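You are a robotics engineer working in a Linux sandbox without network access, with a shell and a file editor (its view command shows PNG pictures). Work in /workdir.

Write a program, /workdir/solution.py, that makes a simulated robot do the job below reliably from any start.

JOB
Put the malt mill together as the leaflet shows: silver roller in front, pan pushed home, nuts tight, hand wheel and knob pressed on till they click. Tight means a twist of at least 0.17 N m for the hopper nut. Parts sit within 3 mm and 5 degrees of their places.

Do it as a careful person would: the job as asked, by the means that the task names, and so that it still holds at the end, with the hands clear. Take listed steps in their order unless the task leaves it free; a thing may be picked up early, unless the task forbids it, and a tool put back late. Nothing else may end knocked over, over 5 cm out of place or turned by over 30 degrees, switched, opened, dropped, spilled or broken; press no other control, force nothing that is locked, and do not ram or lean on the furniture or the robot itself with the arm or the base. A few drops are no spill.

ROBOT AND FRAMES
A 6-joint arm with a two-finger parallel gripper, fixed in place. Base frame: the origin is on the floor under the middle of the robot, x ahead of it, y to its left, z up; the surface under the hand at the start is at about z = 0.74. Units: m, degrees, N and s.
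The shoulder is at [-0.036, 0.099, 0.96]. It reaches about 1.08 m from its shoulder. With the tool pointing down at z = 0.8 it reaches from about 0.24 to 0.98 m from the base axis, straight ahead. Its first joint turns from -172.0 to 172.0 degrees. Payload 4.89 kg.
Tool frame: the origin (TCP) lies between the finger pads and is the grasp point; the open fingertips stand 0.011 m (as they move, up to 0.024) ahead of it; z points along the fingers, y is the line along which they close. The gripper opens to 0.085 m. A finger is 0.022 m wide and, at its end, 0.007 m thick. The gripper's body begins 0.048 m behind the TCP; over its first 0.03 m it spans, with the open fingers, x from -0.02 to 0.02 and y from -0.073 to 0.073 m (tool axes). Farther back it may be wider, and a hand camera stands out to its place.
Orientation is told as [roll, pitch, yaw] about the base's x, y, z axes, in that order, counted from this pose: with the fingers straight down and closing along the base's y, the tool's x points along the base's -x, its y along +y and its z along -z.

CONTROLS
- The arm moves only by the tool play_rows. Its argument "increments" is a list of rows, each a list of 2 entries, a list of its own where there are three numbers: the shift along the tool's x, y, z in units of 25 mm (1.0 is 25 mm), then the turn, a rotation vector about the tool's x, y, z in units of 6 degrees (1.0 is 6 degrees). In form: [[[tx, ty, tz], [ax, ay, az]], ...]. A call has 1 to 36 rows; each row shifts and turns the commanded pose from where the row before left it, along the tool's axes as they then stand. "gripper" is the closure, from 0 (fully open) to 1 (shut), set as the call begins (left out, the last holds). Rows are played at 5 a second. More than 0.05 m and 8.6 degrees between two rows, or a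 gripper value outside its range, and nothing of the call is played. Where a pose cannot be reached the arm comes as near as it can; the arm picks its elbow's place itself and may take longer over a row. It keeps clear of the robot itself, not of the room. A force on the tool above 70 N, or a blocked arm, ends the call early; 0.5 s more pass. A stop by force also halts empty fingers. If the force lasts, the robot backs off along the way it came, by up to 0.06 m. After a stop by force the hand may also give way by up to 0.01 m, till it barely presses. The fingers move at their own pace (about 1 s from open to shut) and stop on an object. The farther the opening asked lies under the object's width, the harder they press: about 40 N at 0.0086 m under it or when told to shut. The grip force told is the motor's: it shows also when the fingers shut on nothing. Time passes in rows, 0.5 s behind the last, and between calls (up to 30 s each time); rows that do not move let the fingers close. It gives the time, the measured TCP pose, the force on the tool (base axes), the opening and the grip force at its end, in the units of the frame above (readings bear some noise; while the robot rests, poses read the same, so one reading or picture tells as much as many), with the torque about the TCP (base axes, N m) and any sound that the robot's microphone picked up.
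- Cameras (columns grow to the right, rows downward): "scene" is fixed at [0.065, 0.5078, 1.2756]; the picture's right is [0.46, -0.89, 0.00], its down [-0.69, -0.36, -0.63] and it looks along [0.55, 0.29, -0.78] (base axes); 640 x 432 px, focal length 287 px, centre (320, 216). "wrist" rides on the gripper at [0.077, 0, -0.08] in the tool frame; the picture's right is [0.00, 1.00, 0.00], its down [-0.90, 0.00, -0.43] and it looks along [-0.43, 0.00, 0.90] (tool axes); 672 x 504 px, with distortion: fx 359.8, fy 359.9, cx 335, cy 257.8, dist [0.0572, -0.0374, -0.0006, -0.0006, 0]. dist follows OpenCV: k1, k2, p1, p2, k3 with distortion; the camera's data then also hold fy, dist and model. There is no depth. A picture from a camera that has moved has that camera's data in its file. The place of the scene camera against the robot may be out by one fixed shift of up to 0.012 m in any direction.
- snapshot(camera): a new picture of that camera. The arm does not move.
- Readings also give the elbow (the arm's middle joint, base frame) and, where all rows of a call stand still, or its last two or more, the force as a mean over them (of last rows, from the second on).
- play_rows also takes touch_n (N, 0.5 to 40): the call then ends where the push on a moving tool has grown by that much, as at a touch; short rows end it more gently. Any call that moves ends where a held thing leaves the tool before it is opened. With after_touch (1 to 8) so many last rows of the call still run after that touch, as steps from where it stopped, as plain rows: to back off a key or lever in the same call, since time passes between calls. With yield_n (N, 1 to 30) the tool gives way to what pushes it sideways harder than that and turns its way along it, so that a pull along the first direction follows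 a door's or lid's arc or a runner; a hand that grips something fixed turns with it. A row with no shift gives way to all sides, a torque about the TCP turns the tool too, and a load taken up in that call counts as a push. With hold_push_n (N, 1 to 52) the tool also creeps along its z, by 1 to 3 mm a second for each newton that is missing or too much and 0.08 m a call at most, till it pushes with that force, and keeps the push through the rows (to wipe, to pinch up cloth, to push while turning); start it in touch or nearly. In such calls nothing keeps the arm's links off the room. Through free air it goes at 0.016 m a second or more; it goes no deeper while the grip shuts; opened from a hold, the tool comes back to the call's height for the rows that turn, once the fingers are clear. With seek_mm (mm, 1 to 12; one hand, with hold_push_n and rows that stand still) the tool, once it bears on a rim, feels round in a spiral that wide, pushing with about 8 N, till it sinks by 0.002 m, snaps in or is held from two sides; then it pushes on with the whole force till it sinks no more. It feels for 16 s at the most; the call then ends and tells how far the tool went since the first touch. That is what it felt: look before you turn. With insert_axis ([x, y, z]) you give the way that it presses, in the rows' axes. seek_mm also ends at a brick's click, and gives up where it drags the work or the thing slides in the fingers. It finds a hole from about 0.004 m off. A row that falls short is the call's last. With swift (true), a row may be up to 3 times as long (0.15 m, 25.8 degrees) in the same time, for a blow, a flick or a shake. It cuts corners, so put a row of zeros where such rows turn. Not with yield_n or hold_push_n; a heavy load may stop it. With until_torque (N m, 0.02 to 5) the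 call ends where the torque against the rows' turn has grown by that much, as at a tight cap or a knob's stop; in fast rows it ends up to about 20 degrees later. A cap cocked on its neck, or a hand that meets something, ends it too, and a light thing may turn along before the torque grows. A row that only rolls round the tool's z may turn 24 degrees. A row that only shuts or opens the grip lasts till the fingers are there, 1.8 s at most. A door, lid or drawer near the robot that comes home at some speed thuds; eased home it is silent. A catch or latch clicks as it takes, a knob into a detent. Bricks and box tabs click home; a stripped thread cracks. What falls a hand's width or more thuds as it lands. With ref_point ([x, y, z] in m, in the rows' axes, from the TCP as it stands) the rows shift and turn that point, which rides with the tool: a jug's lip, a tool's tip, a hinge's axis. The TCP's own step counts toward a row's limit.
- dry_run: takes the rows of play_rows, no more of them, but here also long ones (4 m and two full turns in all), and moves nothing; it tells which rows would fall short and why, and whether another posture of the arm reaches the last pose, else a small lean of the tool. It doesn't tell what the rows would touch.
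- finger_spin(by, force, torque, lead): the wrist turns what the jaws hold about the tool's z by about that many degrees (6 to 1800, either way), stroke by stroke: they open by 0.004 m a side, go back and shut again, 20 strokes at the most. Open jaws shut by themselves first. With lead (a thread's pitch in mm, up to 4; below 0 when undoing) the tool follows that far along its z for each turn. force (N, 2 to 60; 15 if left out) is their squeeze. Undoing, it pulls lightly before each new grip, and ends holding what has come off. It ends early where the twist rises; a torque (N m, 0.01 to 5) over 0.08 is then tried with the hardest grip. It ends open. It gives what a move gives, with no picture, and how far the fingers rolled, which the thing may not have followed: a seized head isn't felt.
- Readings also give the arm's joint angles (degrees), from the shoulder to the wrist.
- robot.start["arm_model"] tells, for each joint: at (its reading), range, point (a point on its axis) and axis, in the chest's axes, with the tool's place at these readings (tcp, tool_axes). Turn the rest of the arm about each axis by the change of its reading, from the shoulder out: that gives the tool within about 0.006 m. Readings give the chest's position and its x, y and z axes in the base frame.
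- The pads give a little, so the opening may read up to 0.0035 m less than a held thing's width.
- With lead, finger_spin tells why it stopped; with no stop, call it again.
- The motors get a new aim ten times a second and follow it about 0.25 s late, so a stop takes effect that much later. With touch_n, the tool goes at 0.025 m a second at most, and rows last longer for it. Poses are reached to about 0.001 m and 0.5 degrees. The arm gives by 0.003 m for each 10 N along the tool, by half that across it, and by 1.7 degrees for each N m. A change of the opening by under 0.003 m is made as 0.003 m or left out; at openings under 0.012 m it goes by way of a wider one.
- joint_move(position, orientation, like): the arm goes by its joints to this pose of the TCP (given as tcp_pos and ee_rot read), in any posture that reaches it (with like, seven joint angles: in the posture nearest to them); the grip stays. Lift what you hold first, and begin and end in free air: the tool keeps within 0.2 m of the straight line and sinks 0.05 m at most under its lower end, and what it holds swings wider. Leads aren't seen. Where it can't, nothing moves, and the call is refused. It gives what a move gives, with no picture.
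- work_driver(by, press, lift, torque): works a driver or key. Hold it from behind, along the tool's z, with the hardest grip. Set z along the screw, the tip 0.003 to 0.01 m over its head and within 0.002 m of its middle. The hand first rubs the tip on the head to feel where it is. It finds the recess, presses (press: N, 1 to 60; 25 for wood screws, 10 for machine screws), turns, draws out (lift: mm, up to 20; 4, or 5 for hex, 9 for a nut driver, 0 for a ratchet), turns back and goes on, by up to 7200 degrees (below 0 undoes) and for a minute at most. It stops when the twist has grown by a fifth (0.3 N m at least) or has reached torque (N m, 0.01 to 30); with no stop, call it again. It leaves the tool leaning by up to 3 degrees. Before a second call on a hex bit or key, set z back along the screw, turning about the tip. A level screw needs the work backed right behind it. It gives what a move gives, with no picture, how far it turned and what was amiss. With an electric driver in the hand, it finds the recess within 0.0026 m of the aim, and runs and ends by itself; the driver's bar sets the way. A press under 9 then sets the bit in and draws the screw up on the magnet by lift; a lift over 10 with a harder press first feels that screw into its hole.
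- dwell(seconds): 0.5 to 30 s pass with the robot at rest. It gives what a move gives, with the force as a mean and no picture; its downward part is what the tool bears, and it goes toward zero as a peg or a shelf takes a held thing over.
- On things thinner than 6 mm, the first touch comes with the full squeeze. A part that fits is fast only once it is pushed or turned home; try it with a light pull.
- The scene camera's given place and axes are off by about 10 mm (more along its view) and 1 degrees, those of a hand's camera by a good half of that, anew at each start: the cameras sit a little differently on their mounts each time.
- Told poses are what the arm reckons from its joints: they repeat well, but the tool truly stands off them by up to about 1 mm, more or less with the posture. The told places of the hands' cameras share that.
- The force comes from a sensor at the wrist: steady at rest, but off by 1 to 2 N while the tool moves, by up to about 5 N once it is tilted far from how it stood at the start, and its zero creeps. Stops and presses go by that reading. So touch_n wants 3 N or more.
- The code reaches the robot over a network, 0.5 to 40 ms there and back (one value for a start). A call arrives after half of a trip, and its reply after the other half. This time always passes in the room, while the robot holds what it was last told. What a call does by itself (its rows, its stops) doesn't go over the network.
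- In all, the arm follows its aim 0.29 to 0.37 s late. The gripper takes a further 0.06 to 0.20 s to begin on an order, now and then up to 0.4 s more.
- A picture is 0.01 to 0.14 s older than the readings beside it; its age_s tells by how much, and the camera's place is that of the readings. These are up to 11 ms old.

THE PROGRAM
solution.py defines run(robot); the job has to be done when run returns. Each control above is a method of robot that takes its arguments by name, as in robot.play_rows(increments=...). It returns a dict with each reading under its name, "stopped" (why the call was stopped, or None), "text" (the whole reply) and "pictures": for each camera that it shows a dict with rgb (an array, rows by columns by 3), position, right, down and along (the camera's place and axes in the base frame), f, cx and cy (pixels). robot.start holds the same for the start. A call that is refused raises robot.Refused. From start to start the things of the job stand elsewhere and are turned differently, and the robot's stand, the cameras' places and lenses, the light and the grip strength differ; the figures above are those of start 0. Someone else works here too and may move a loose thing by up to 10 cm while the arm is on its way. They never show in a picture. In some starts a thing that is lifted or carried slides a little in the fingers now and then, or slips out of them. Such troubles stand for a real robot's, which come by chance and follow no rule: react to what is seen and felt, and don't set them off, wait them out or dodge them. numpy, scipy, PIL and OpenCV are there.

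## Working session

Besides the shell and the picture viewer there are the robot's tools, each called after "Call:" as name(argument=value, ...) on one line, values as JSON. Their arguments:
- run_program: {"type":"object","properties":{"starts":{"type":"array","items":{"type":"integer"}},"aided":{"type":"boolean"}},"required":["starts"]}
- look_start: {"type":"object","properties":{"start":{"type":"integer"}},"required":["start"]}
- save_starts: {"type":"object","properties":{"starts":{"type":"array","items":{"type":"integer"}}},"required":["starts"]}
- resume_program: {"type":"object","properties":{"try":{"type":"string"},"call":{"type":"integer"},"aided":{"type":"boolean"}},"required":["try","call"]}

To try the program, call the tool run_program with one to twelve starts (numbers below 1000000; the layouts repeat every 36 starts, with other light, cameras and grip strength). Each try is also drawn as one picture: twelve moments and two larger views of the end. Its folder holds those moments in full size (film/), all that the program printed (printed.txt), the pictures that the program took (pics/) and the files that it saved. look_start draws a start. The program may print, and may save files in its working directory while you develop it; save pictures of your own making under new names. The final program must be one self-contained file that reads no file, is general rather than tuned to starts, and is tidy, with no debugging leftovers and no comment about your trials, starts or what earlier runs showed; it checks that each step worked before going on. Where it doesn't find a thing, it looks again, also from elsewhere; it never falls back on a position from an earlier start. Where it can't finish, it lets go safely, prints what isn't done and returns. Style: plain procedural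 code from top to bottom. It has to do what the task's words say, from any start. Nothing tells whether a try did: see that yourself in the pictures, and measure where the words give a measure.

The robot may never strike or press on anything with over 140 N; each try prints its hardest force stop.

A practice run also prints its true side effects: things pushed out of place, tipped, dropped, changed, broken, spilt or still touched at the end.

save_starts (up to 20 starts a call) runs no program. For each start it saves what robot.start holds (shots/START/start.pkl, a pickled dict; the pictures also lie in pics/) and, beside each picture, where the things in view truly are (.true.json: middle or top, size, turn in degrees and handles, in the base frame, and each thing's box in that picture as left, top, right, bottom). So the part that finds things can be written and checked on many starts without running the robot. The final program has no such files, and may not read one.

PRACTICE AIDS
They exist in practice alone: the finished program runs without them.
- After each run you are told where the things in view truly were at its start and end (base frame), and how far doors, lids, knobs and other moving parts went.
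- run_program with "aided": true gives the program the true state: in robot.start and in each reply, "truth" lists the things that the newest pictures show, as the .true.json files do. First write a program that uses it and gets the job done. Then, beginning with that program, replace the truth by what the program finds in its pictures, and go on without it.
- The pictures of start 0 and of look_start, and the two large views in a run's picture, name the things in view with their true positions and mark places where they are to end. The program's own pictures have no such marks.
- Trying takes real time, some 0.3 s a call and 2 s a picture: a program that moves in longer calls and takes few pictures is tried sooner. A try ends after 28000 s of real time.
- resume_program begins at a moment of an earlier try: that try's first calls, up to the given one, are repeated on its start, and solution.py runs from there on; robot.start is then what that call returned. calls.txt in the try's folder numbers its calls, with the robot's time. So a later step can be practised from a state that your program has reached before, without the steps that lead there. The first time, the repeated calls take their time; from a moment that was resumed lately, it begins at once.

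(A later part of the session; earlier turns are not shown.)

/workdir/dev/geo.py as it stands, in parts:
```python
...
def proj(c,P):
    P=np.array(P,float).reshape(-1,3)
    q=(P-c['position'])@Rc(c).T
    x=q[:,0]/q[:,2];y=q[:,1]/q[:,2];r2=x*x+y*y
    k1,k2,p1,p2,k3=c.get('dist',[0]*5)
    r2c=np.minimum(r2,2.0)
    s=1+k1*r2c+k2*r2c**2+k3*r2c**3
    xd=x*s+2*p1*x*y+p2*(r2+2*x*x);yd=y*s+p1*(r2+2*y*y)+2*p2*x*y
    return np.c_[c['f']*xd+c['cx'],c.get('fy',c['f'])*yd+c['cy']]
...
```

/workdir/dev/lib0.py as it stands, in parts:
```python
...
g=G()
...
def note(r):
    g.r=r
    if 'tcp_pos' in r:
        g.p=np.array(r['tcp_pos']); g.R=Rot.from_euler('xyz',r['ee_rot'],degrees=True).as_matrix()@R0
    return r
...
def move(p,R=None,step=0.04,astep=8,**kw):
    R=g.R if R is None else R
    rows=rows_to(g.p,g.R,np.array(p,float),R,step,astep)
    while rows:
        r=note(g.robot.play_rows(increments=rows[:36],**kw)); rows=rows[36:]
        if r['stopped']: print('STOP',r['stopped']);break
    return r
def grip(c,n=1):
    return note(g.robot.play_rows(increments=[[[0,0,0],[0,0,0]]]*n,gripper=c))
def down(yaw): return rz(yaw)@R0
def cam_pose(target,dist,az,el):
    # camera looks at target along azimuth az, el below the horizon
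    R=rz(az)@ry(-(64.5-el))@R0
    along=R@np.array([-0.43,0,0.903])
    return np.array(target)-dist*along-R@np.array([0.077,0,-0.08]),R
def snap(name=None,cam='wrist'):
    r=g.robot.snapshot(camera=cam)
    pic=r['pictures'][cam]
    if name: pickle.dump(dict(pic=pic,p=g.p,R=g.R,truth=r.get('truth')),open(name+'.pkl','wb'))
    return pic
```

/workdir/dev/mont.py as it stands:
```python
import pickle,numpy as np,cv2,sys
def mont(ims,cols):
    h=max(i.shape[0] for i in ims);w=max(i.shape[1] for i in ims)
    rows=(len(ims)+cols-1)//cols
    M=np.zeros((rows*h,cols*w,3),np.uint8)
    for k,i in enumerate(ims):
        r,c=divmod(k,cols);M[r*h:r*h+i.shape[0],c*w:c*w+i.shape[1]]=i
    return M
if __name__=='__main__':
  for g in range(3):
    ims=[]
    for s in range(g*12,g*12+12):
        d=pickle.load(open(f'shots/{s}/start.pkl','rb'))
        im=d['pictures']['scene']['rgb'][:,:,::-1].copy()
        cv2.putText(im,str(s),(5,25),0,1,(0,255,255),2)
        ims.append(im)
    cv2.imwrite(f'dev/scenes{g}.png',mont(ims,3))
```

View /workdir/dev/v.png

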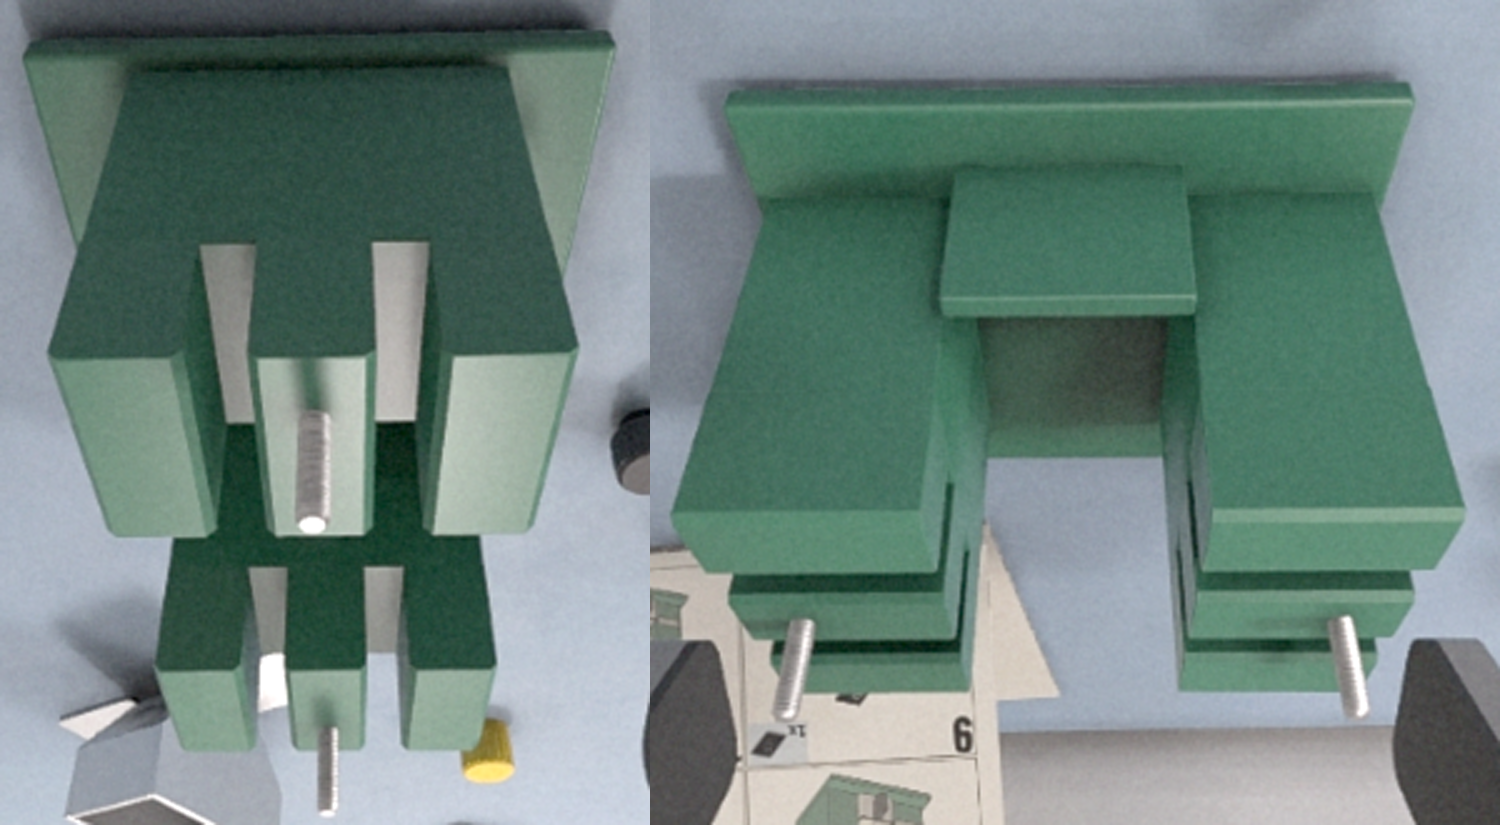

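```bash
mkdir -p /workdir/dev/src; cd /workdir; cat > dev/src/10_base.py <<'E'
"""Assemble the malt mill as its leaflet shows.

Every part has a solid model. The wrist camera is calibrated on the mill's frame; parts are
found by colour and located by fitting their model's edges, on the table, in the hand and on
the mill. Grasps are chosen by reach and clearance, and every insertion is felt and looked at.
Lengths are metres and angles degrees, except that the part models are written in millimetres.
"""
from types import SimpleNamespace

import cv2
import numpy as np
from scipy import ndimage
from scipy.spatial import ConvexHull
from scipy.spatial.transform import Rotation

MM = 0.001
EX, EY, EZ = np.eye(3)


# ---------------------------------------------------------------- poses (4 x 4 matrices)

def shift(x=0.0, y=0.0, z=0.0):
    pose = np.eye(4)
    pose[:3, 3] = x, y, z
    return pose


def turn(axis, degrees):
    x, y, z = np.radians(degrees) * np.asarray(axis, float)
    pose = np.eye(4)
    pose[:3, :3] = cv2.Rodrigues(np.array([x, y, z]))[0]
    return pose


def twist(step):
    """The pose for a shift (first three numbers) and a rotation vector in radians."""
    return shift(*step[:3]) @ turn(np.degrees(step[3:]), 1.0)


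def inverse(pose):
    back = np.eye(4)
    back[:3, :3] = pose[:3, :3].T
    back[:3, 3] = -pose[:3, :3].T @ pose[:3, 3]
    return back


def apply(pose, points):
    return np.asarray(points) @ pose[:3, :3].T + pose[:3, 3]


def rotation_vector(pose):
    return Rotation.from_matrix(pose[:3, :3]).as_rotvec(degrees=True)


def gap(a, b):
    """Distance and angle between two poses."""
    return np.linalg.norm(a[:3, 3] - b[:3, 3]), np.linalg.norm(rotation_vector(inverse(a) @ b))


def heading(vector):
    return np.degrees(np.arctan2(vector[1], vector[0]))


def wrap(degrees):
    return (degrees + 180.0) % 360.0 - 180.0


def unit(vectors):
    return vectors / (np.linalg.norm(vectors, axis=-1, keepdims=True) + 1e-12)


def angle_between(a, b):
    return np.degrees(np.arccos(np.clip(unit(a) @ unit(b), -1, 1)))


# ---------------------------------------------------------------- solid models

def solid(corners, colour):
    """A convex solid with its face planes and its sharp edges."""
    corners = np.array(corners, float) * MM
    hull = ConvexHull(corners)
    edges = []
    for face, neighbours in enumerate(hull.neighbors):
        for k, other in enumerate(neighbours):
            if other > face and hull.equations[face, :3] @ hull.equations[other, :3] < 0.97:
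                edges.append(corners[np.delete(hull.simplices[face], k)])
    planes = np.unique(hull.equations.round(7), axis=0)
    return SimpleNamespace(corners=corners[hull.vertices], planes=planes, edges=edges,
                           colour=colour, profile=None)


def box(xs, ys, zs, colour):
    return solid([(x, y, z) for x in xs for y in ys for z in zs], colour)


def slab(half_x, half_y, zs, cut, colour):
    """A centred plate whose four corners are cut off."""
    outline = [(half_x - cut, half_y), (half_x, half_y - cut)]
    return solid([(i * x, j * y, z) for x, y in outline for i in (-1, 1) for j in (-1, 1)
                  for z in zs], colour)


def lathe(profile, colour, place=None):
    """A convex solid of revolution about z; profile lists (radius, height)."""
    place = np.eye(4) if place is None else place
    angles = np.linspace(0, 2 * np.pi, 24, endpoint=False)
    corners = [(r * np.cos(a), r * np.sin(a), z) for r, z in profile for a in angles]
    body = solid(apply(place, np.array(corners) * MM) / MM, colour)
    body.edges, body.profile, body.place = [], np.array(profile, float) * MM, place
    return body


def ring(radius, place):
    """Points and tangents along a circle about the z axis of a pose."""
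    angles = np.linspace(0, 2 * np.pi, int(np.clip(radius / MM * 3, 14, 90)), endpoint=False)
    outward = np.c_[np.cos(angles), np.sin(angles), 0 * angles]
    return apply(place, radius * outward), np.cross(EZ, outward) @ place[:3, :3].T


def along_line(a, b, spacing=2.5 * MM):
    """Points and tangents along an edge, short of its ends."""
    count = int(np.linalg.norm(b - a) / spacing)
    share = (np.arange(count)[:, None] + 0.5) / max(count, 1)
    return a + share * (b - a), np.tile(unit(b - a), (count, 1))


def depth_outside(body, points):
    return (points @ body.planes[:, :3].T + body.planes[:, 3]).max(axis=1)


def model(solids, holes=()):
    """A part: convex solids, points on its free edges and coloured points on its faces."""
    edge_points, face_points, face_colours = [], [], []
    for body in solids:
        lines = [along_line(a, b) for a, b in body.edges]
        if body.profile is not None:
            lines += [ring(r, body.place @ shift(z=z)) for r, z in body.profile]
        lines = np.vstack([np.hstack(line) for line in lines])
        faces = surface_points(body)
        for other in solids:
            if other is not body:
                lines = lines[depth_outside(other, lines[:, :3]) > 0.2 * MM]
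                faces = faces[depth_outside(other, faces) > 0.2 * MM]
        edge_points.append(lines)
        face_points.append(faces)
        face_colours += [body.colour] * len(faces)
    edge_points += [np.hstack(ring(r * MM, shift(*np.array(centre) * MM))) for centre, r in holes]
    edge_points = np.vstack(edge_points)
    corners = np.vstack([body.corners for body in solids])
    return SimpleNamespace(solids=solids, edge=edge_points[:, :3], tangent=edge_points[:, 3:],
                           face=np.vstack(face_points), colour=np.array(face_colours),
                           corners=corners[ConvexHull(corners).vertices],
                           middle=(corners.min(0) + corners.max(0)) / 2,
                           size=corners.max(0) - corners.min(0))


def surface_points(body, density=1 / (4 * MM) ** 2):
    hull = ConvexHull(body.corners)
    triangles = body.corners[hull.simplices]
    sides = triangles[:, 1:] - triangles[:, :1]
    area = np.linalg.norm(np.cross(sides[:, 0], sides[:, 1]), axis=1) / 2
    count = int(np.clip(area.sum() * density, 20, 400))
    index = np.arange(count) + 0.5
    chosen = np.searchsorted(np.cumsum(area) / area.sum(), index / count)
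    weights = np.c_[index * 0.7548777 % 1, index * 0.5698403 % 1]
    weights = np.where(weights.sum(1, keepdims=True) > 1, 1 - weights, weights)
    return triangles[chosen, 0] + np.einsum('nk,nkd->nd', weights, sides[chosen])


def hidden(solids, points, eye, margin=-0.25 * MM):
    """Which points have one of the solids, grown by the margin, between them and the eye."""
    blocked = np.zeros(len(points), bool)
    for body in solids:
        at_point = points @ body.planes[:, :3].T + body.planes[:, 3] - margin
        at_eye = body.planes[:, :3] @ eye + body.planes[:, 3] - margin
        rate = at_eye - at_point
        rate[np.abs(rate) < 1e-12] = 1e-12
        crossing = -at_point / rate
        enter = np.where(rate < 0, crossing, 0).max(axis=1)
        leave = np.where(rate > 0, crossing, 1).min(axis=1)
        blocked |= np.maximum(enter, 0) < np.minimum(leave, 1)
    return blocked


def outline_of_round_solids(part, eye):
    """Points and tangents along the lines where the line of sight grazes a round solid."""
    lines = [np.zeros((0, 6))]
    for body in part.solids:
        if body.profile is None:
            continue
        local = apply(inverse(body.place), eye)
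        for (r0, z0), (r1, z1) in zip(body.profile[:-1], body.profile[1:]):
            if abs(r1 - r0) > 1e-6 or np.hypot(*local[:2]) < 1.2 * r0:
                continue
            for side in (-1, 1):
                a = np.arctan2(local[1], local[0]) + side * np.arccos(r0 / np.hypot(*local[:2]))
                ends = [(r0 * np.cos(a), r0 * np.sin(a), z) for z in (z0, z1)]
                lines.append(np.hstack(along_line(*apply(body.place, ends), 1.5 * MM)))
    return np.vstack(lines)

E
cat > dev/src/30_fit.py <<'E'

# ---------------------------------------------------------------- pictures and edge fitting

def project(view, points):
    """Pixels of base-frame points."""
    local = apply(inverse(view.pose), points)
    depth = np.maximum(local[:, 2], 1e-4)
    x, y = local[:, 0] / depth, local[:, 1] / depth
    k1, k2, p1, p2, k3 = view.dist
    r2 = np.minimum(x * x + y * y, 2.0)
    scale = 1 + r2 * (k1 + r2 * (k2 + r2 * k3))
    u = x * scale + 2 * p1 * x * y + p2 * (r2 + 2 * x * x)
    v = y * scale + p1 * (r2 + 2 * y * y) + 2 * p2 * x * y
    pixels = np.c_[u, v] * view.focal + view.centre
    pixels[(local[:, 2] < 0.01) | (r2 >= 2.0)] = -1000
    return pixels


def in_picture(view, pixels, border=4):
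    rows, columns = view.free.shape
    u, v = np.round(pixels).astype(int).T
    inside = (u >= border) & (u < columns - border) & (v >= border) & (v < rows - border)
    inside[inside] = view.free[v[inside], u[inside]]
    return inside


def sample(image, pixels):
    pixels = pixels.astype(np.float32)
    return cv2.remap(image, pixels[..., 0], pixels[..., 1], cv2.INTER_LINEAR,
                     borderMode=cv2.BORDER_REPLICATE)


def seen(view, part, pose, points, others=()):
    """Which of a part's points show in the picture; others lists (model, pose) in the way."""
    placed = apply(pose, points)
    shown = in_picture(view, project(view, placed))
    eye = view.pose[:3, 3]
    shown[shown] = ~hidden(part.solids, points[shown], apply(inverse(pose), eye))
    for other, other_pose in others:
        back = inverse(other_pose)
        shown[shown] = ~hidden(other.solids, apply(back, placed[shown]), apply(back, eye), MM)
    return shown


def visible_edges(view, part, pose, others=()):
    grazing = outline_of_round_solids(part, apply(inverse(pose), view.pose[:3, 3]))
    points = np.vstack([part.edge, grazing[:, :3]])
    tangents = np.vstack([part.tangent, grazing[:, 3:]])
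    shown = seen(view, part, pose, points, others)
    return points[shown], tangents[shown]


def measure_edges(view, pose, points, tangents, reach):
    """Search across each edge point for the picture's edge: pixels, normals, offsets, strength."""
    pixels = project(view, apply(pose, points))
    along = unit(project(view, apply(pose, points + 0.5 * MM * tangents)) - pixels)
    normals = np.c_[-along[:, 1], along[:, 0]]
    steps = np.arange(-np.ceil(reach) - 1.5, np.ceil(reach) + 1.51, 0.5)
    across = pixels[:, None] + steps[None, :, None] * normals[:, None]
    profile = sum(sample(view.smooth, across + k * along[:, None]) for k in (-1.5, 0, 1.5)) / 3
    slope = np.linalg.norm(profile[:, 2:] - profile[:, :-2], axis=2)
    left, centre, right = slope[:, :-2], slope[:, 1:-1], slope[:, 2:]
    peak = (centre >= left) & (centre > right)
    nearness = np.exp(-0.5 * (steps[2:-2] / (0.6 * reach)) ** 2)
    best = np.argmax(peak * np.sqrt(centre) * nearness, axis=1)
    index = np.arange(len(best)), best
    a, b, c = left[index], centre[index], right[index]
    offsets = steps[2:-2][best] + 0.25 * np.clip((a - c) / (a - 2 * b + c - 1e-6), -1, 1)
    return pixels, normals, offsets, b * peak[index]


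def edge_weights(view, offsets, strength, reach):
    clear = np.clip((strength - 2.0 * view.noise) / (4.0 * view.noise + 6.0), 0, 1)
    return clear / (1 + (offsets / (0.25 * reach)) ** 2)


def edge_jacobian(view, placed, normals, pivot):
    """How far edge points move along their normals per shift and turn about a pivot pose."""
    pixels = project(view, placed)
    by_shift = np.stack([((project(view, placed + 1e-5 * axis) - pixels) * normals).sum(1) / 1e-5
                         for axis in pivot[:3, :3].T], axis=1)
    return np.c_[by_shift, np.cross(apply(inverse(pivot), placed), by_shift)]


def fit(views, part, pose, spread, reaches=(8, 6, 4, 3, 2, 2), others=(), axes=None):
    """Refine a part's pose on the edges in the pictures.

    spread holds how far the part may be from the given pose: three shifts in metres and three
    turns in degrees, along the axes of the pose `axes` (the base's if left out).
    Returns the pose and the share of its visible edges that lie on edges of the pictures.
    """
    spread = np.r_[spread[:3], np.radians(spread[3:])] + 1e-9
    pivot = np.eye(4) if axes is None else axes.copy()
    moved, share = np.zeros(6), 0.0
    for reach in reaches:
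        edges = [visible_edges(view, part, pose, others) for view in views]
        if sum(len(points) for points, _ in edges) < 15:
            return pose, 0.0
        for _ in range(2):
            pivot[:3, 3] = apply(pose, part.middle)
            matrix, vector, matched = np.eye(6), -moved / spread, []
            for view, (points, tangents) in zip(views, edges):
                if not len(points):
                    continue
                _, normals, offsets, strength = measure_edges(view, pose, points, tangents, reach)
                weights = edge_weights(view, offsets, strength, reach)
                jacobian = edge_jacobian(view, apply(pose, points), normals, pivot) * spread
                matrix += jacobian.T @ (jacobian * weights[:, None])
                vector += jacobian.T @ (weights * offsets)
                matched.append((np.abs(offsets) < 1.0) & (strength > 3.0 * view.noise))
            step = np.linalg.solve(matrix, vector) * spread
            moved += step
            pose = pivot @ twist(step) @ inverse(pivot) @ pose
            share = np.concatenate(matched).mean()
    return pose, share

E
cat > dev/dims.py <<'E'
import sys;sys.path.insert(0,'/workdir/dev')
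import pickle
exec(open('/workdir/dev/src/10_base.py').read()); exec(open('/workdir/dev/src/30_fit.py').read())
from scipy.spatial import cKDTree
from mont import mont
def L(p): return pickle.load(open(p,'rb'))
def mkview(pic,mount=np.eye(4)):
    T=np.eye(4);T[:3,:3]=Rotation.from_matrix(np.array([pic['right'],pic['down'],pic['along']]).T).as_matrix();T[:3,3]=pic['position']
    im=pic['rgb'].astype(np.float32)
    sm=cv2.GaussianBlur(im,(0,0),0.6)
    free=np.ones(im.shape[:2],np.uint8)
    cv2.fillPoly(free,[np.array([(0,410),(160,308),(205,308),(205,380),(130,504),(0,504)]),np.array([(672,410),(505,308),(458,308),(458,380),(535,504),(672,504)])],0)
    return SimpleNamespace(told=T,pose=T@mount,dist=np.array(pic['dist']),focal=np.array([pic['f'],pic['fy']]),centre=np.array([pic['cx'],pic['cy']]),smooth=sm,rgb=pic['rgb'],free=free>0,noise=1.3)
def draw(view,items,s=3,pad=15,gain=1.4,size=None):
    px=np.vstack([project(view,apply(p,visible_edges(view,m,p)[0])) for m,p in items])
    x0,y0=np.maximum(px.min(0)-pad,0).astype(int);x1,y1=(px.max(0)+pad).astype(int)
    im=view.rgb[y0:y1,x0:x1,::-1]
    if size: s=size/max(im.shape[:2])
    im=cv2.resize(np.clip(im*gain,0,255).astype(np.uint8),None,fx=s,fy=s,interpolation=cv2.INTER_CUBIC)
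    for u,v in (px-[x0,y0]+0.5)*s-0.5: cv2.circle(im,(int(u*16),int(v*16)),16,(255,0,255),-1,cv2.LINE_AA,4)
    return im
def bundle(views,build,D,free,pose,mount,fit_mount=False,pose_dof=(0,1,5),reaches=(10,8,6,4,3,2,2),intr=False):
    D=dict(D)
    for reach in reaches:
        for v in views: v.pose=v.told@mount
        m=build(D);obs=[]
        for v in views:
            P,Tn=visible_edges(v,m,pose)
            px,n,o,st=measure_edges(v,pose,P,Tn,reach)
            obs.append((P,Tn,px,n,o,edge_weights(v,o,st,reach)))
        cols=[]
        for k in free:
            D2=dict(D);D2[k]+=0.05;m2=build(D2);col=[]
            for v,(P,Tn,px,n,o,w) in zip(views,obs):
                gz=outline_of_round_solids(m2,apply(inverse(pose),v.pose[:3,3]))
                P2=np.vstack([m2.edge,gz[:,:3]]);T2=np.vstack([m2.tangent,gz[:,3:]])
                d,idx=cKDTree(P2).query(P,k=12)
                dv=P2[idx]-P[:,None];dv=dv-(dv*T2[idx]).sum(2,keepdims=True)*T2[idx]
                cost=np.linalg.norm(dv,axis=2)+(1-np.abs((T2[idx]*Tn[:,None]).sum(2)))*0.02
                b=cost.argmin(1);dv=dv[np.arange(len(P)),b];dv[np.linalg.norm(dv,axis=1)>0.12e-3]=0
                col.append(((project(v,apply(pose,P+dv))-px)*n).sum(1)/0.05)
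            cols.append(np.concatenate(col))
        piv=np.eye(4);piv[:3,3]=pose[:3,3]
        Jp=np.vstack([edge_jacobian(v,apply(pose,ob[0]),ob[3],piv) for v,ob in zip(views,obs)])*1e-3
        cols+=[Jp[:,i] for i in pose_dof]
        if fit_mount:
            Jm=np.vstack([-edge_jacobian(v,apply(pose,ob[0]),ob[3],v.pose) for v,ob in zip(views,obs)])*1e-3
            cols+=list(Jm.T)
        if intr:
            cols.append(np.concatenate([((ob[2]-v.centre)*ob[3]).sum(1)/360 for v,ob in zip(views,obs)]))
        J=np.array(cols).T;o=np.concatenate([ob[4] for ob in obs]);w=np.concatenate([ob[5] for ob in obs])
        x=np.linalg.solve(J.T@(J*w[:,None])+np.diag([2.0]*len(free)+[0.01]*(J.shape[1]-len(free))),J.T@(w*o))
        for i,k in enumerate(free): D[k]+=x[i]
        st=np.zeros(6);st[list(pose_dof)]=x[len(free):len(free)+len(pose_dof)]*1e-3
        pose=piv@twist(st)@inverse(piv)@pose
        if fit_mount: mount=mount@twist(x[len(free)+len(pose_dof):][:6]*1e-3)
        if intr:
            for v in views: v.focal=v.focal*(1+x[-1]/360)
    for v in views: v.pose=v.told@mount
    print('rms %.2f  in1 %.2f'%(np.sqrt((w*o*o).sum()/w.sum()),(np.abs(o)<1).mean()),{k:round(float(D[k]),2) for k in free},pose[:3,3].round(4),round(heading(pose[:3,0]),2), views[0].focal if intr else '')
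    return D,pose,mount
def frame(D):
    S=[box((-D['bx'],D['bx']),(-D['by'],D['by']),(0,D['bz']),'green'),box((-D['wx'],D['wx']),(D['wy0'],D['wy1']),(D['bz'],D['wz']),'green')]
    for s in (-1,1):
        xs=(s*D['x0'],s*D['x1'])
        S.append(box(xs,(-D['cy'],D['cy']),(D['bz'],D['sz']),'green'))
        for y0,y1 in ((-D['cy'],-D['s1']),(-D['s0'],D['s0']),(D['s1'],D['cy'])):
            S.append(solid([(x,y,z) for x in xs for y,z in ((y0,D['sz']),(y1,D['sz']),(y0,D['top']-D['ch']),(y1,D['top']-D['ch']),(y0+D['cw'],D['top']),(y1-D['cw'],D['top']))],'green'))
        S.append(lathe([(D['r'],D['top']),(D['r'],D['st'])],'pale',shift(s*D['sx']*MM)))
    return model(S,)
E
cat > dev/d1.py <<'E'
exec(open('/workdir/dev/dims.py').read())
V=[mkview(L(f'/workdir/runs/005_start0/frame{k}.pkl')['pic']) for k in range(6)]
D=dict(bx=83,by=70,bz=8,wx=34,wy0=44,wy1=52,wz=60,x0=29,x1=79,cy=44,s0=11,s1=23,sz=80,top=113,ch=2.5,cw=2,r=3,st=137,sx=64)
pose=shift(0.434,0.632,0.74)@turn(EZ,132);mount=np.eye(4)
D,pose,mount=bundle(V,frame,D,[],pose,mount,True,reaches=(16,12,10))
D,pose,mount=bundle(V,frame,D,[k for k in D if k not in('ch','cw','r')],pose,mount,True,reaches=(12,10,8,8,6,6,4,4))
D,pose,mount=bundle(V,frame,D,list(D),pose,mount,True,reaches=(4,3,3,2,2,2))
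print(mount[:3,3],rotation_vector(mount))
pickle.dump((D,pose,mount),open('/workdir/dev/cal0.pkl','wb'))
cv2.imwrite('/workdir/dev/v.png',mont([draw(V[k],[(frame(D),pose)],size=750) for k in (1,3)],2))
E
time python3 dev/d1.py
```

```text
rms 2.22  in1 0.25 {} [0.4346 0.6321 0.74  ] 132.03 
rms 0.50  in1 0.84 {'bx': 82.01, 'by': 69.73, 'bz': 10.23, 'wx': 29.93, 'wy0': 48.3, 'wy1': 48.31, 'wz': 58.69, 'x0': 29.05, 'x1': 78.47, 'cy': 44.9, 's0': 11.12, 's1': 21.77, 'sz': 78.59, 'top': 112.04, 'st': 136.0, 'sx': 63.87} [0.4348 0.6319 0.74  ] 132.28 
rms 0.33  in1 0.89 {'bx': 81.55, 'by': 69.33, 'bz': 10.42, 'wx': 29.9, 'wy0': 47.96, 'wy1': 47.98, 'wz': 58.72, 'x0': 28.91, 'x1': 78.15, 'cy': 44.57, 's0': 11.0, 's1': 21.73, 'sz': 78.53, 'top': 111.75, 'ch': 2.17, 'cw': 1.87, 'r': 2.87, 'st': 135.55, 'sx': 63.51} [0.4348 0.6319 0.74  ] 132.24 
[0.0032789  0.00461924 0.00188105] [-0.21876513 -0.83581914  0.27914693]
real	0m12.439s
user	0m13.818s
sys	0m0.144s
```

View /workdir/dev/v.png

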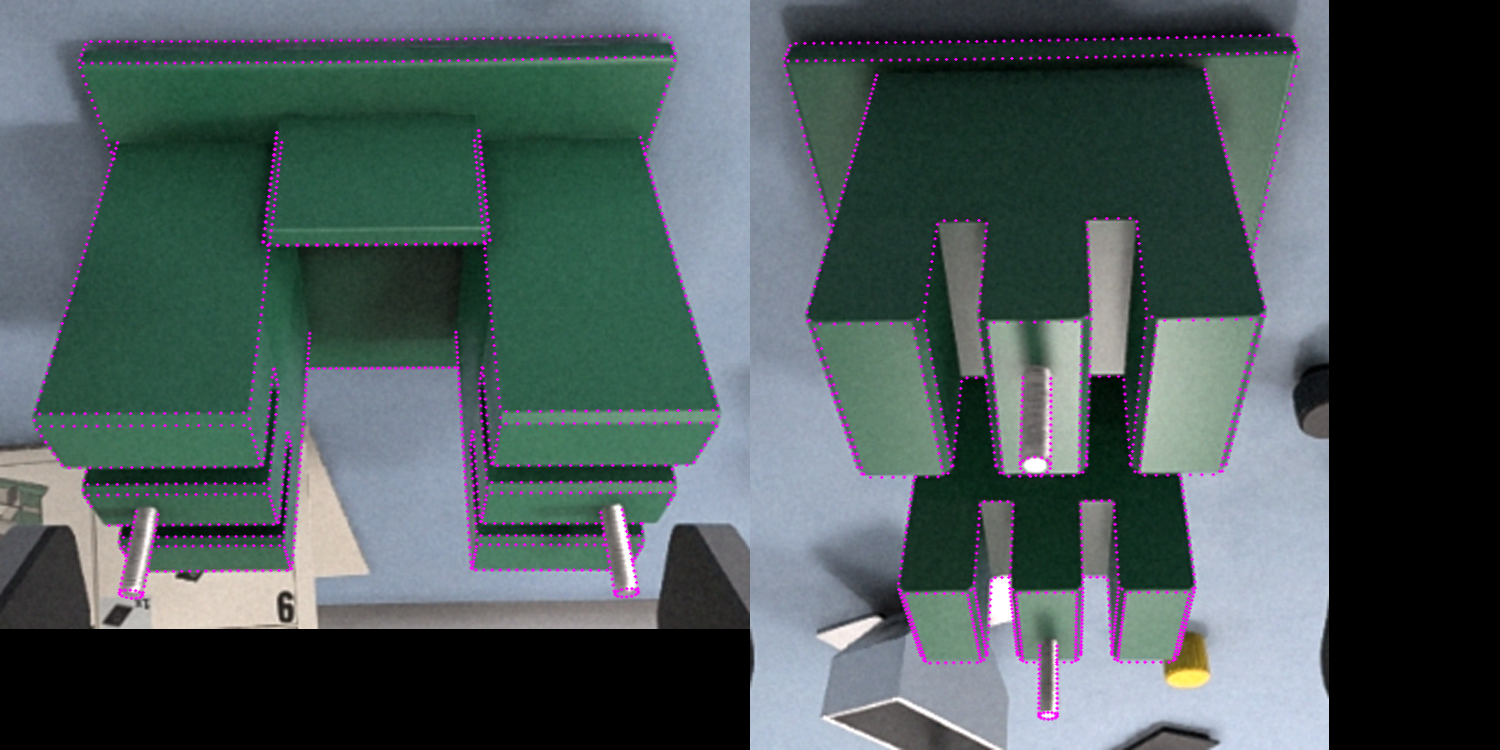

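```bash
cd /workdir; cat > dev/e4.py <<'E'
def run(robot):
    g.robot=robot; note(robot.start)
    T=robot.start['truth']
    F=np.array(T[0]['centre']); y0=T[0]['yaw']
    az0=np.degrees(np.arctan2(F[1],F[0]))
    def visit(c,d,a,el,name):
        p,R=cam_pose(c,d,a,el)
        move(g.p*[1,1,0]+[0,0,max(1.0,g.p[2])])
        mid=down((a+np.degrees(np.arctan2(-g.R[1,0],-g.R[0,0])))/2) if False else None
        move(p*[1,1,0]+[0,0,max(1.0,p[2])],R)
        move(p,R); grip(0,2); snap(name)
    k=0
    for a,el,d in ((-135,64,0.22),(-100,50,0.3),(-60,75,0.22),(-45,40,0.24),(0,85,0.22),(0,64,0.35),(0,25,0.25),(30,50,0.2),(60,70,0.2),(90,45,0.25),(130,55,0.25),(160,64,0.22)):
        visit(F,d,az0+a,el,'frame%d'%k);k+=1
    move(g.p*[1,1,0]+[0,0,1.05],down(az0+60))
    move([0.4,0.5,1.05],down(az0))
    for i,t in enumerate(T[1:]):
        if i in (4,9,12): continue
        c=np.array(t['centre'])
        az=np.degrees(np.arctan2(c[1],c[0]))
        for j,(da,el) in enumerate(((-70,60),(0,30),(20,70),(70,35))):
            visit(c,0.2 if max(t['size'])>0.11 else 0.15,az+da,el,'part%d_%d'%(i,j))
E
cat dev/lib0.py dev/e4.py > solution.py
```

```text
(no output)
```

Call:
run_program(starts=[17], aided=true)

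```text
start 17: the program ran to its end; ended at 345 s after 262 calls; force stops 1, the hardest at 70 N; side effects: none; picture: runs/007_start17/film.png
truly, at the start (base frame, m): mill frame middle [0.475, 0.533, 0.808], turned -117.0 degrees; grist pan middle [0.225, 0.551, 0.761], turned -50.0 degrees; drive roller middle [0.648, 0.308, 0.762], turned -113.0 degrees; idle roller middle [0.659, 0.392, 0.762], turned -113.0 degrees; bearing keeper middle [0.296, 0.409, 0.755], turned -140.0 degrees; bearing keeper middle [0.455, 0.341, 0.755], turned 168.0 degrees; malt hopper middle [0.307, 0.712, 0.777], turned -106.0 degrees; finger guard middle [0.069, 0.661, 0.751], turned 169.0 degrees; hopper lid middle [0.05, 0.803, 0.753], turned 101.0 degrees; hopper nut middle [0.364, 0.598, 0.752], turned 56.0 degrees; hopper nut middle [0.339, 0.475, 0.752], turned 28.0 degrees; hand wheel middle [0.533, 0.227, 0.76], turned -11.0 degrees; roller knob middle [0.185, 0.644, 0.753], turned 107.0 degrees
truly, at the end (base frame, m): mill frame middle [0.475, 0.533, 0.808], turned -117.0 degrees; grist pan middle [0.225, 0.551, 0.761], turned -50.0 degrees; drive roller middle [0.648, 0.308, 0.762], turned -113.0 degrees; idle roller middle [0.659, 0.392, 0.762], turned -113.0 degrees; bearing keeper middle [0.296, 0.409, 0.755], turned -140.0 degrees; bearing keeper middle [0.455, 0.341, 0.755], turned 168.0 degrees; malt hopper middle [0.307, 0.712, 0.777], turned -106.0 degrees; finger guard middle [0.069, 0.661, 0.751], turned 169.0 degrees; hopper lid middle [0.05, 0.803, 0.753], turned 101.0 degrees; hopper nut middle [0.364, 0.598, 0.752], turned 56.0 degrees; hopper nut middle [0.339, 0.475, 0.752], turned 28.0 degrees; hand wheel middle [0.586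, 0.237, 0.76], turned -16.0 degrees; roller knob middle [0.185, 0.644, 0.753], turned 107.0 degrees
STOP stopped in row 5: the force on the tool passed its limit at 70 N (the readings are from after the stop); the commanded pose is now the measured one
```

```bash
cd /workdir; grep -v -E "play_rows$|snapshot$" runs/007_start17/calls.txt | head; python3 - <<'E'
exec(open('/workdir/dev/dims.py').read())
import glob,os
names=[f'frame{k}' for k in range(12)]+[f'part{i}_{j}' for i in (0,1,2,3,5,6,7,8,10,11) for j in range(4)]
for n in names:
    d=L(f'/workdir/runs/007_start17/{n}.pkl')
    w=[t['centre'] for t in d['truth'] if t['name']=='hand wheel']
    print(n,d['p'].round(3),w,end=' | ')
E
```

```text
frame0 [0.474 0.552 0.926] [[0.533, 0.227, 0.76]] | frame1 [0.414 0.61  0.98 ] [[0.533, 0.227, 0.76]] | frame2 [0.479 0.532 0.928] [[0.533, 0.227, 0.76]] | frame3 [0.394 0.528 0.922] [[0.533, 0.227, 0.76]] | frame4 [0.492 0.551 0.926] [[0.533, 0.227, 0.76]] | frame5 [0.425 0.476 1.044] [[0.533, 0.227, 0.76]] | frame6 [0.398 0.446 0.902] [[0.533, 0.227, 0.76]] | frame7 [0.468 0.5   0.903] [[0.533, 0.227, 0.76]] | frame8 [0.475 0.534 0.908] [[0.533, 0.227, 0.76]] | frame9 [0.533 0.481 0.935] [[0.533, 0.227, 0.76]] | frame10 [0.529 0.531 0.947] [[0.533, 0.227, 0.76]] | frame11 [0.492 0.543 0.926] [[0.533, 0.227, 0.76]] | part0_0 [0.208 0.552 0.861] [[0.533, 0.227, 0.76]] | part0_1 [0.201 0.492 0.838] [[0.533, 0.227, 0.76]] | part0_2 [0.226 0.551 0.863] [[0.533, 0.227, 0.76]] | part0_3 [0.267 0.512 0.844] [[0.533, 0.227, 0.76]] | part1_0 [0.404 0.442 1.   ] [[0.533, 0.227, 0.76]] | part1_1 [0.589 0.281 0.84 ] [[0.533, 0.227, 0.76]] | part1_2 [0.649 0.308 0.864] [[0.533, 0.227, 0.76]] | part1_3 [0.653 0.25  0.846] [[0.533, 0.227, 0.76]] | part2_0 [0.646 0.402 0.862] [[0.533,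 0.227, 0.76]] | part2_1 [0.604 0.36  0.84 ] [[0.533, 0.227, 0.76]] | part2_2 [0.66  0.392 0.863] [[0.533, 0.227, 0.76]] | part2_3 [0.669 0.336 0.844] [[0.533, 0.227, 0.76]] | part3_0 [0.303 0.408 0.811] [[0.533, 0.227, 0.76]] | part3_1 [0.284 0.392 0.807] [[0.533, 0.227, 0.76]] | part3_2 [0.301 0.426 0.809] [[0.533, 0.227, 0.76]] | part3_3 [0.305 0.394 0.809] [[0.533, 0.227, 0.76]] | part5_0 [0.29  0.713 0.877] [[0.533, 0.227, 0.76]] | part5_1 [0.281 0.653 0.854] [[0.533, 0.227, 0.76]] | part5_2 [0.308 0.714 0.878] [[0.533, 0.227, 0.76]] | part5_3 [0.349 0.672 0.86 ] [[0.533, 0.227, 0.76]] | part6_0 [0.076 0.663 0.807] [[0.533, 0.227, 0.76]] | part6_1 [0.066 0.639 0.804] [[0.533, 0.227, 0.76]] | part6_2 [0.065 0.678 0.806] [[0.533, 0.227, 0.76]] | part6_3 [0.084 0.654 0.805] [[0.533, 0.227, 0.76]] | part7_0 [0.057 0.806 0.81 ] [[0.533, 0.227, 0.76]] | part7_1 [0.049 0.781 0.806] [[0.533, 0.227, 0.76]] | part7_2 [0.045 0.819 0.806] [[0.533, 0.227, 0.76]] | part7_3 [0.065 0.796 0.807] [[0.533, 0.227, 0.76]] | part8_0 [0.374 0.596 0.808] [[0.533, 0.227, 0.76]] | part8_1 [0.352 0.58  0.805] [[0.533, 0.227, 0.76]] | part8_2 [0.368 0.616 0.806] [[0.533, 0.227, 0.76]] | part8_3 [0.376 0.586 0.821] [[0.533, 0.227, 0.76]] | part10_0 [0.539 0.221 0.817] [[0.586, 0.237, 0.76]] | part10_1 [0.513 0.219 0.813] [[0.586, 0.237, 0.76]] | part10_2 [0.546 0.239 0.815] [[0.586, 0.237, 0.76]] | part10_3 [0.533 0.21  0.815] [[0.586, 0.237, 0.76]] | part11_0 [0.193 0.646 0.81 ] [[0.586, 0.237, 0.76]] | part11_1 [0.178 0.624 0.806] [[0.586, 0.237, 0.76]] | part11_2 [0.184 0.661 0.806] [[0.586, 0.237, 0.76]] | part11_3 [0.198 0.635 0.808] [[0.586, 0.237, 0.76]] | 
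```

```bash
cd /workdir; cat > dev/d2.py <<'E'
exec(open('/workdir/dev/dims.py').read())
V=[mkview(L(f'/workdir/runs/007_start17/frame{k}.pkl')['pic']) for k in range(12)]
D=dict(bx=82.5,by=69.5,bz=10,wx=30,wy0=48,wy1=54,wz=60,x0=29,x1=79,cy=45,s0=11,s1=22,sz=79,top=113,ch=2,cw=2,r=3,st=137,sx=64)
pose=shift(0.475,0.533,0.74)@turn(EZ,-117);mount=np.eye(4)
D,pose,mount=bundle(V,frame,D,[],pose,mount,True,reaches=(16,12,10,8,6,4,3,2))
print(mount[:3,3],rotation_vector(mount))
D1,pose1,mount1=bundle(V,frame,D,list(D),pose,mount,True,reaches=(4,3,3,2,2,2,2))
print(mount1[:3,3],rotation_vector(mount1))
D2,pose2,mount2=bundle(V,frame,D1,list(D),pose1,mount1,True,reaches=(2,2,2,2),intr=True,pose_dof=(0,1,2,5))
print(mount2[:3,3],rotation_vector(mount2))
m=frame(D2)
for v in V:
    p,sh=fit([v],m,pose2,(.003,.003,.003,1,1,1),reaches=(3,2,2))
    print(((apply(p,[0,0,.1])-apply(pose2,[0,0,.1]))*1e3).round(2),rotation_vector(p@inverse(pose2)).round(2),round(sh,2))
pickle.dump((D2,pose2,mount2,V[0].focal),open('/workdir/dev/cal17.pkl','wb'))
cv2.imwrite('/workdir/dev/v.png',mont([draw(V[k],[(frame(D2),pose2)],size=600) for k in (3,6,9)],3))
E
time python3 dev/d2.py
```

```text
rms 0.53  in1 0.73 {} [0.475  0.5331 0.74  ] -116.89 
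[-0.00610016  0.00151405  0.00927633] [-0.4015644   0.34554269 -0.34379081]
rms 0.33  in1 0.91 {'bx': 82.65, 'by': 69.52, 'bz': 10.62, 'wx': 29.01, 'wy0': 48.07, 'wy1': 53.81, 'wz': 59.06, 'x0': 29.1, 'x1': 78.76, 'cy': 44.88, 's0': 11.08, 's1': 21.9, 'sz': 79.48, 'top': 112.49, 'ch': 2.08, 'cw': 1.89, 'r': 2.95, 'st': 135.47, 'sx': 63.92} [0.475 0.533 0.74 ] -117.23 
[-0.0067591   0.00119543  0.01097514] [-0.46681432  0.47653835 -0.16090929]
rms 0.32  in1 0.92 {'bx': 82.89, 'by': 69.9, 'bz': 7.99, 'wx': 28.89, 'wy0': 48.15, 'wy1': 53.92, 'wz': 56.62, 'x0': 29.16, 'x1': 78.86, 'cy': 44.96, 's0': 11.1, 's1': 21.93, 'sz': 77.04, 'top': 110.07, 'ch': 2.09, 'cw': 1.9, 'r': 2.96, 'st': 132.91, 'sx': 64.0} [0.475  0.533  0.7426] -117.23 [358.55899135 358.65864643]
[-0.00675184  0.00118716  0.01120655] [-0.48099155  0.47367918 -0.15115623]
[-0.19 -0.09  0.06] [0.04 0.02 0.01] 0.92
[0.03 0.16 0.05] [-0.06 -0.14 -0.01] 0.95
[0.15 0.07 0.18] [0.04 0.04 0.03] 0.88
[ 0.04 -0.03  0.17] [ 0.01 -0.23  0.12] 0.95
[-0.1  -0.13  0.04] [0.02 0.03 0.01] 0.87
[ 0.07  0.04 -0.11] [ 0.18 -0.08  0.01] 0.84
[-0.04 -0.08 -0.06] [ 0.07 -0.11  0.04] 0.84
[-0.11  0.1  -0.05] [-0.02 -0.1  -0.01] 0.9
[0.07 0.02 0.04] [ 0.02 -0.05 -0.  ] 0.88
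[-0.17  0.   -0.14] [ 0.05  0.11 -0.03] 0.88
[ 0.06  0.18 -0.21] [-0.03 -0.04  0.04] 0.91
[ 0.06 -0.01  0.16] [-0.01 -0.12 -0.03] 0.87
real	0m16.233s
user	0m17.420s
sys	0m0.124s
```

View /workdir/dev/v.png

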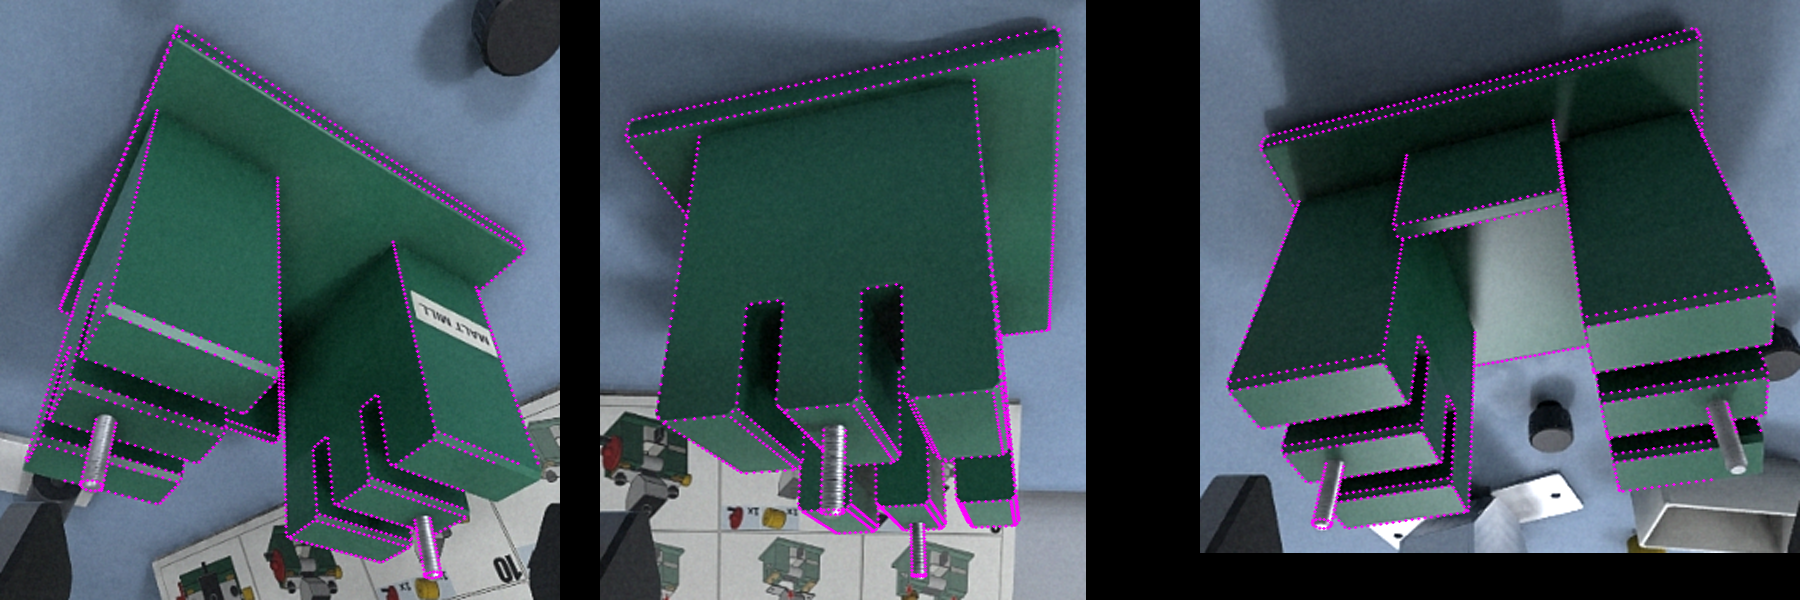

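```bash
cd /workdir; python3 - <<'E'
exec(open('/workdir/dev/dims.py').read())
D,pose,mount,foc=L('/workdir/dev/cal17.pkl')
def crop(i,j,half):
    d=L(f'/workdir/runs/007_start17/part{i}_{j}.pkl');v=mkview(d['pic'],mount)
    T=d['truth'];names=['grist pan','drive roller','idle roller','bearing keeper','','malt hopper','finger guard','hopper lid','hopper nut','','hand wheel','roller knob']
    c=min((project(v,np.array([t['centre']]))[0] for t in T if t['name']==names[i]),key=lambda p:np.hypot(*(p-[335,258])))
    im=cv2.getRectSubPix(v.rgb,(2*half,2*half),tuple(map(float,c)))[:,:,::-1]
    return cv2.resize((255*(im/255.)**0.7*1.2).clip(0,255).astype(np.uint8),(400,400),interpolation=cv2.INTER_CUBIC)
cv2.imwrite('dev/v.png',mont([crop(3,1,100),crop(3,3,100),crop(5,1,160),crop(5,2,160),crop(7,1,130),crop(8,1,50),crop(10,3,130),crop(6,3,130)],4))
E
```

```text
(no output)
```

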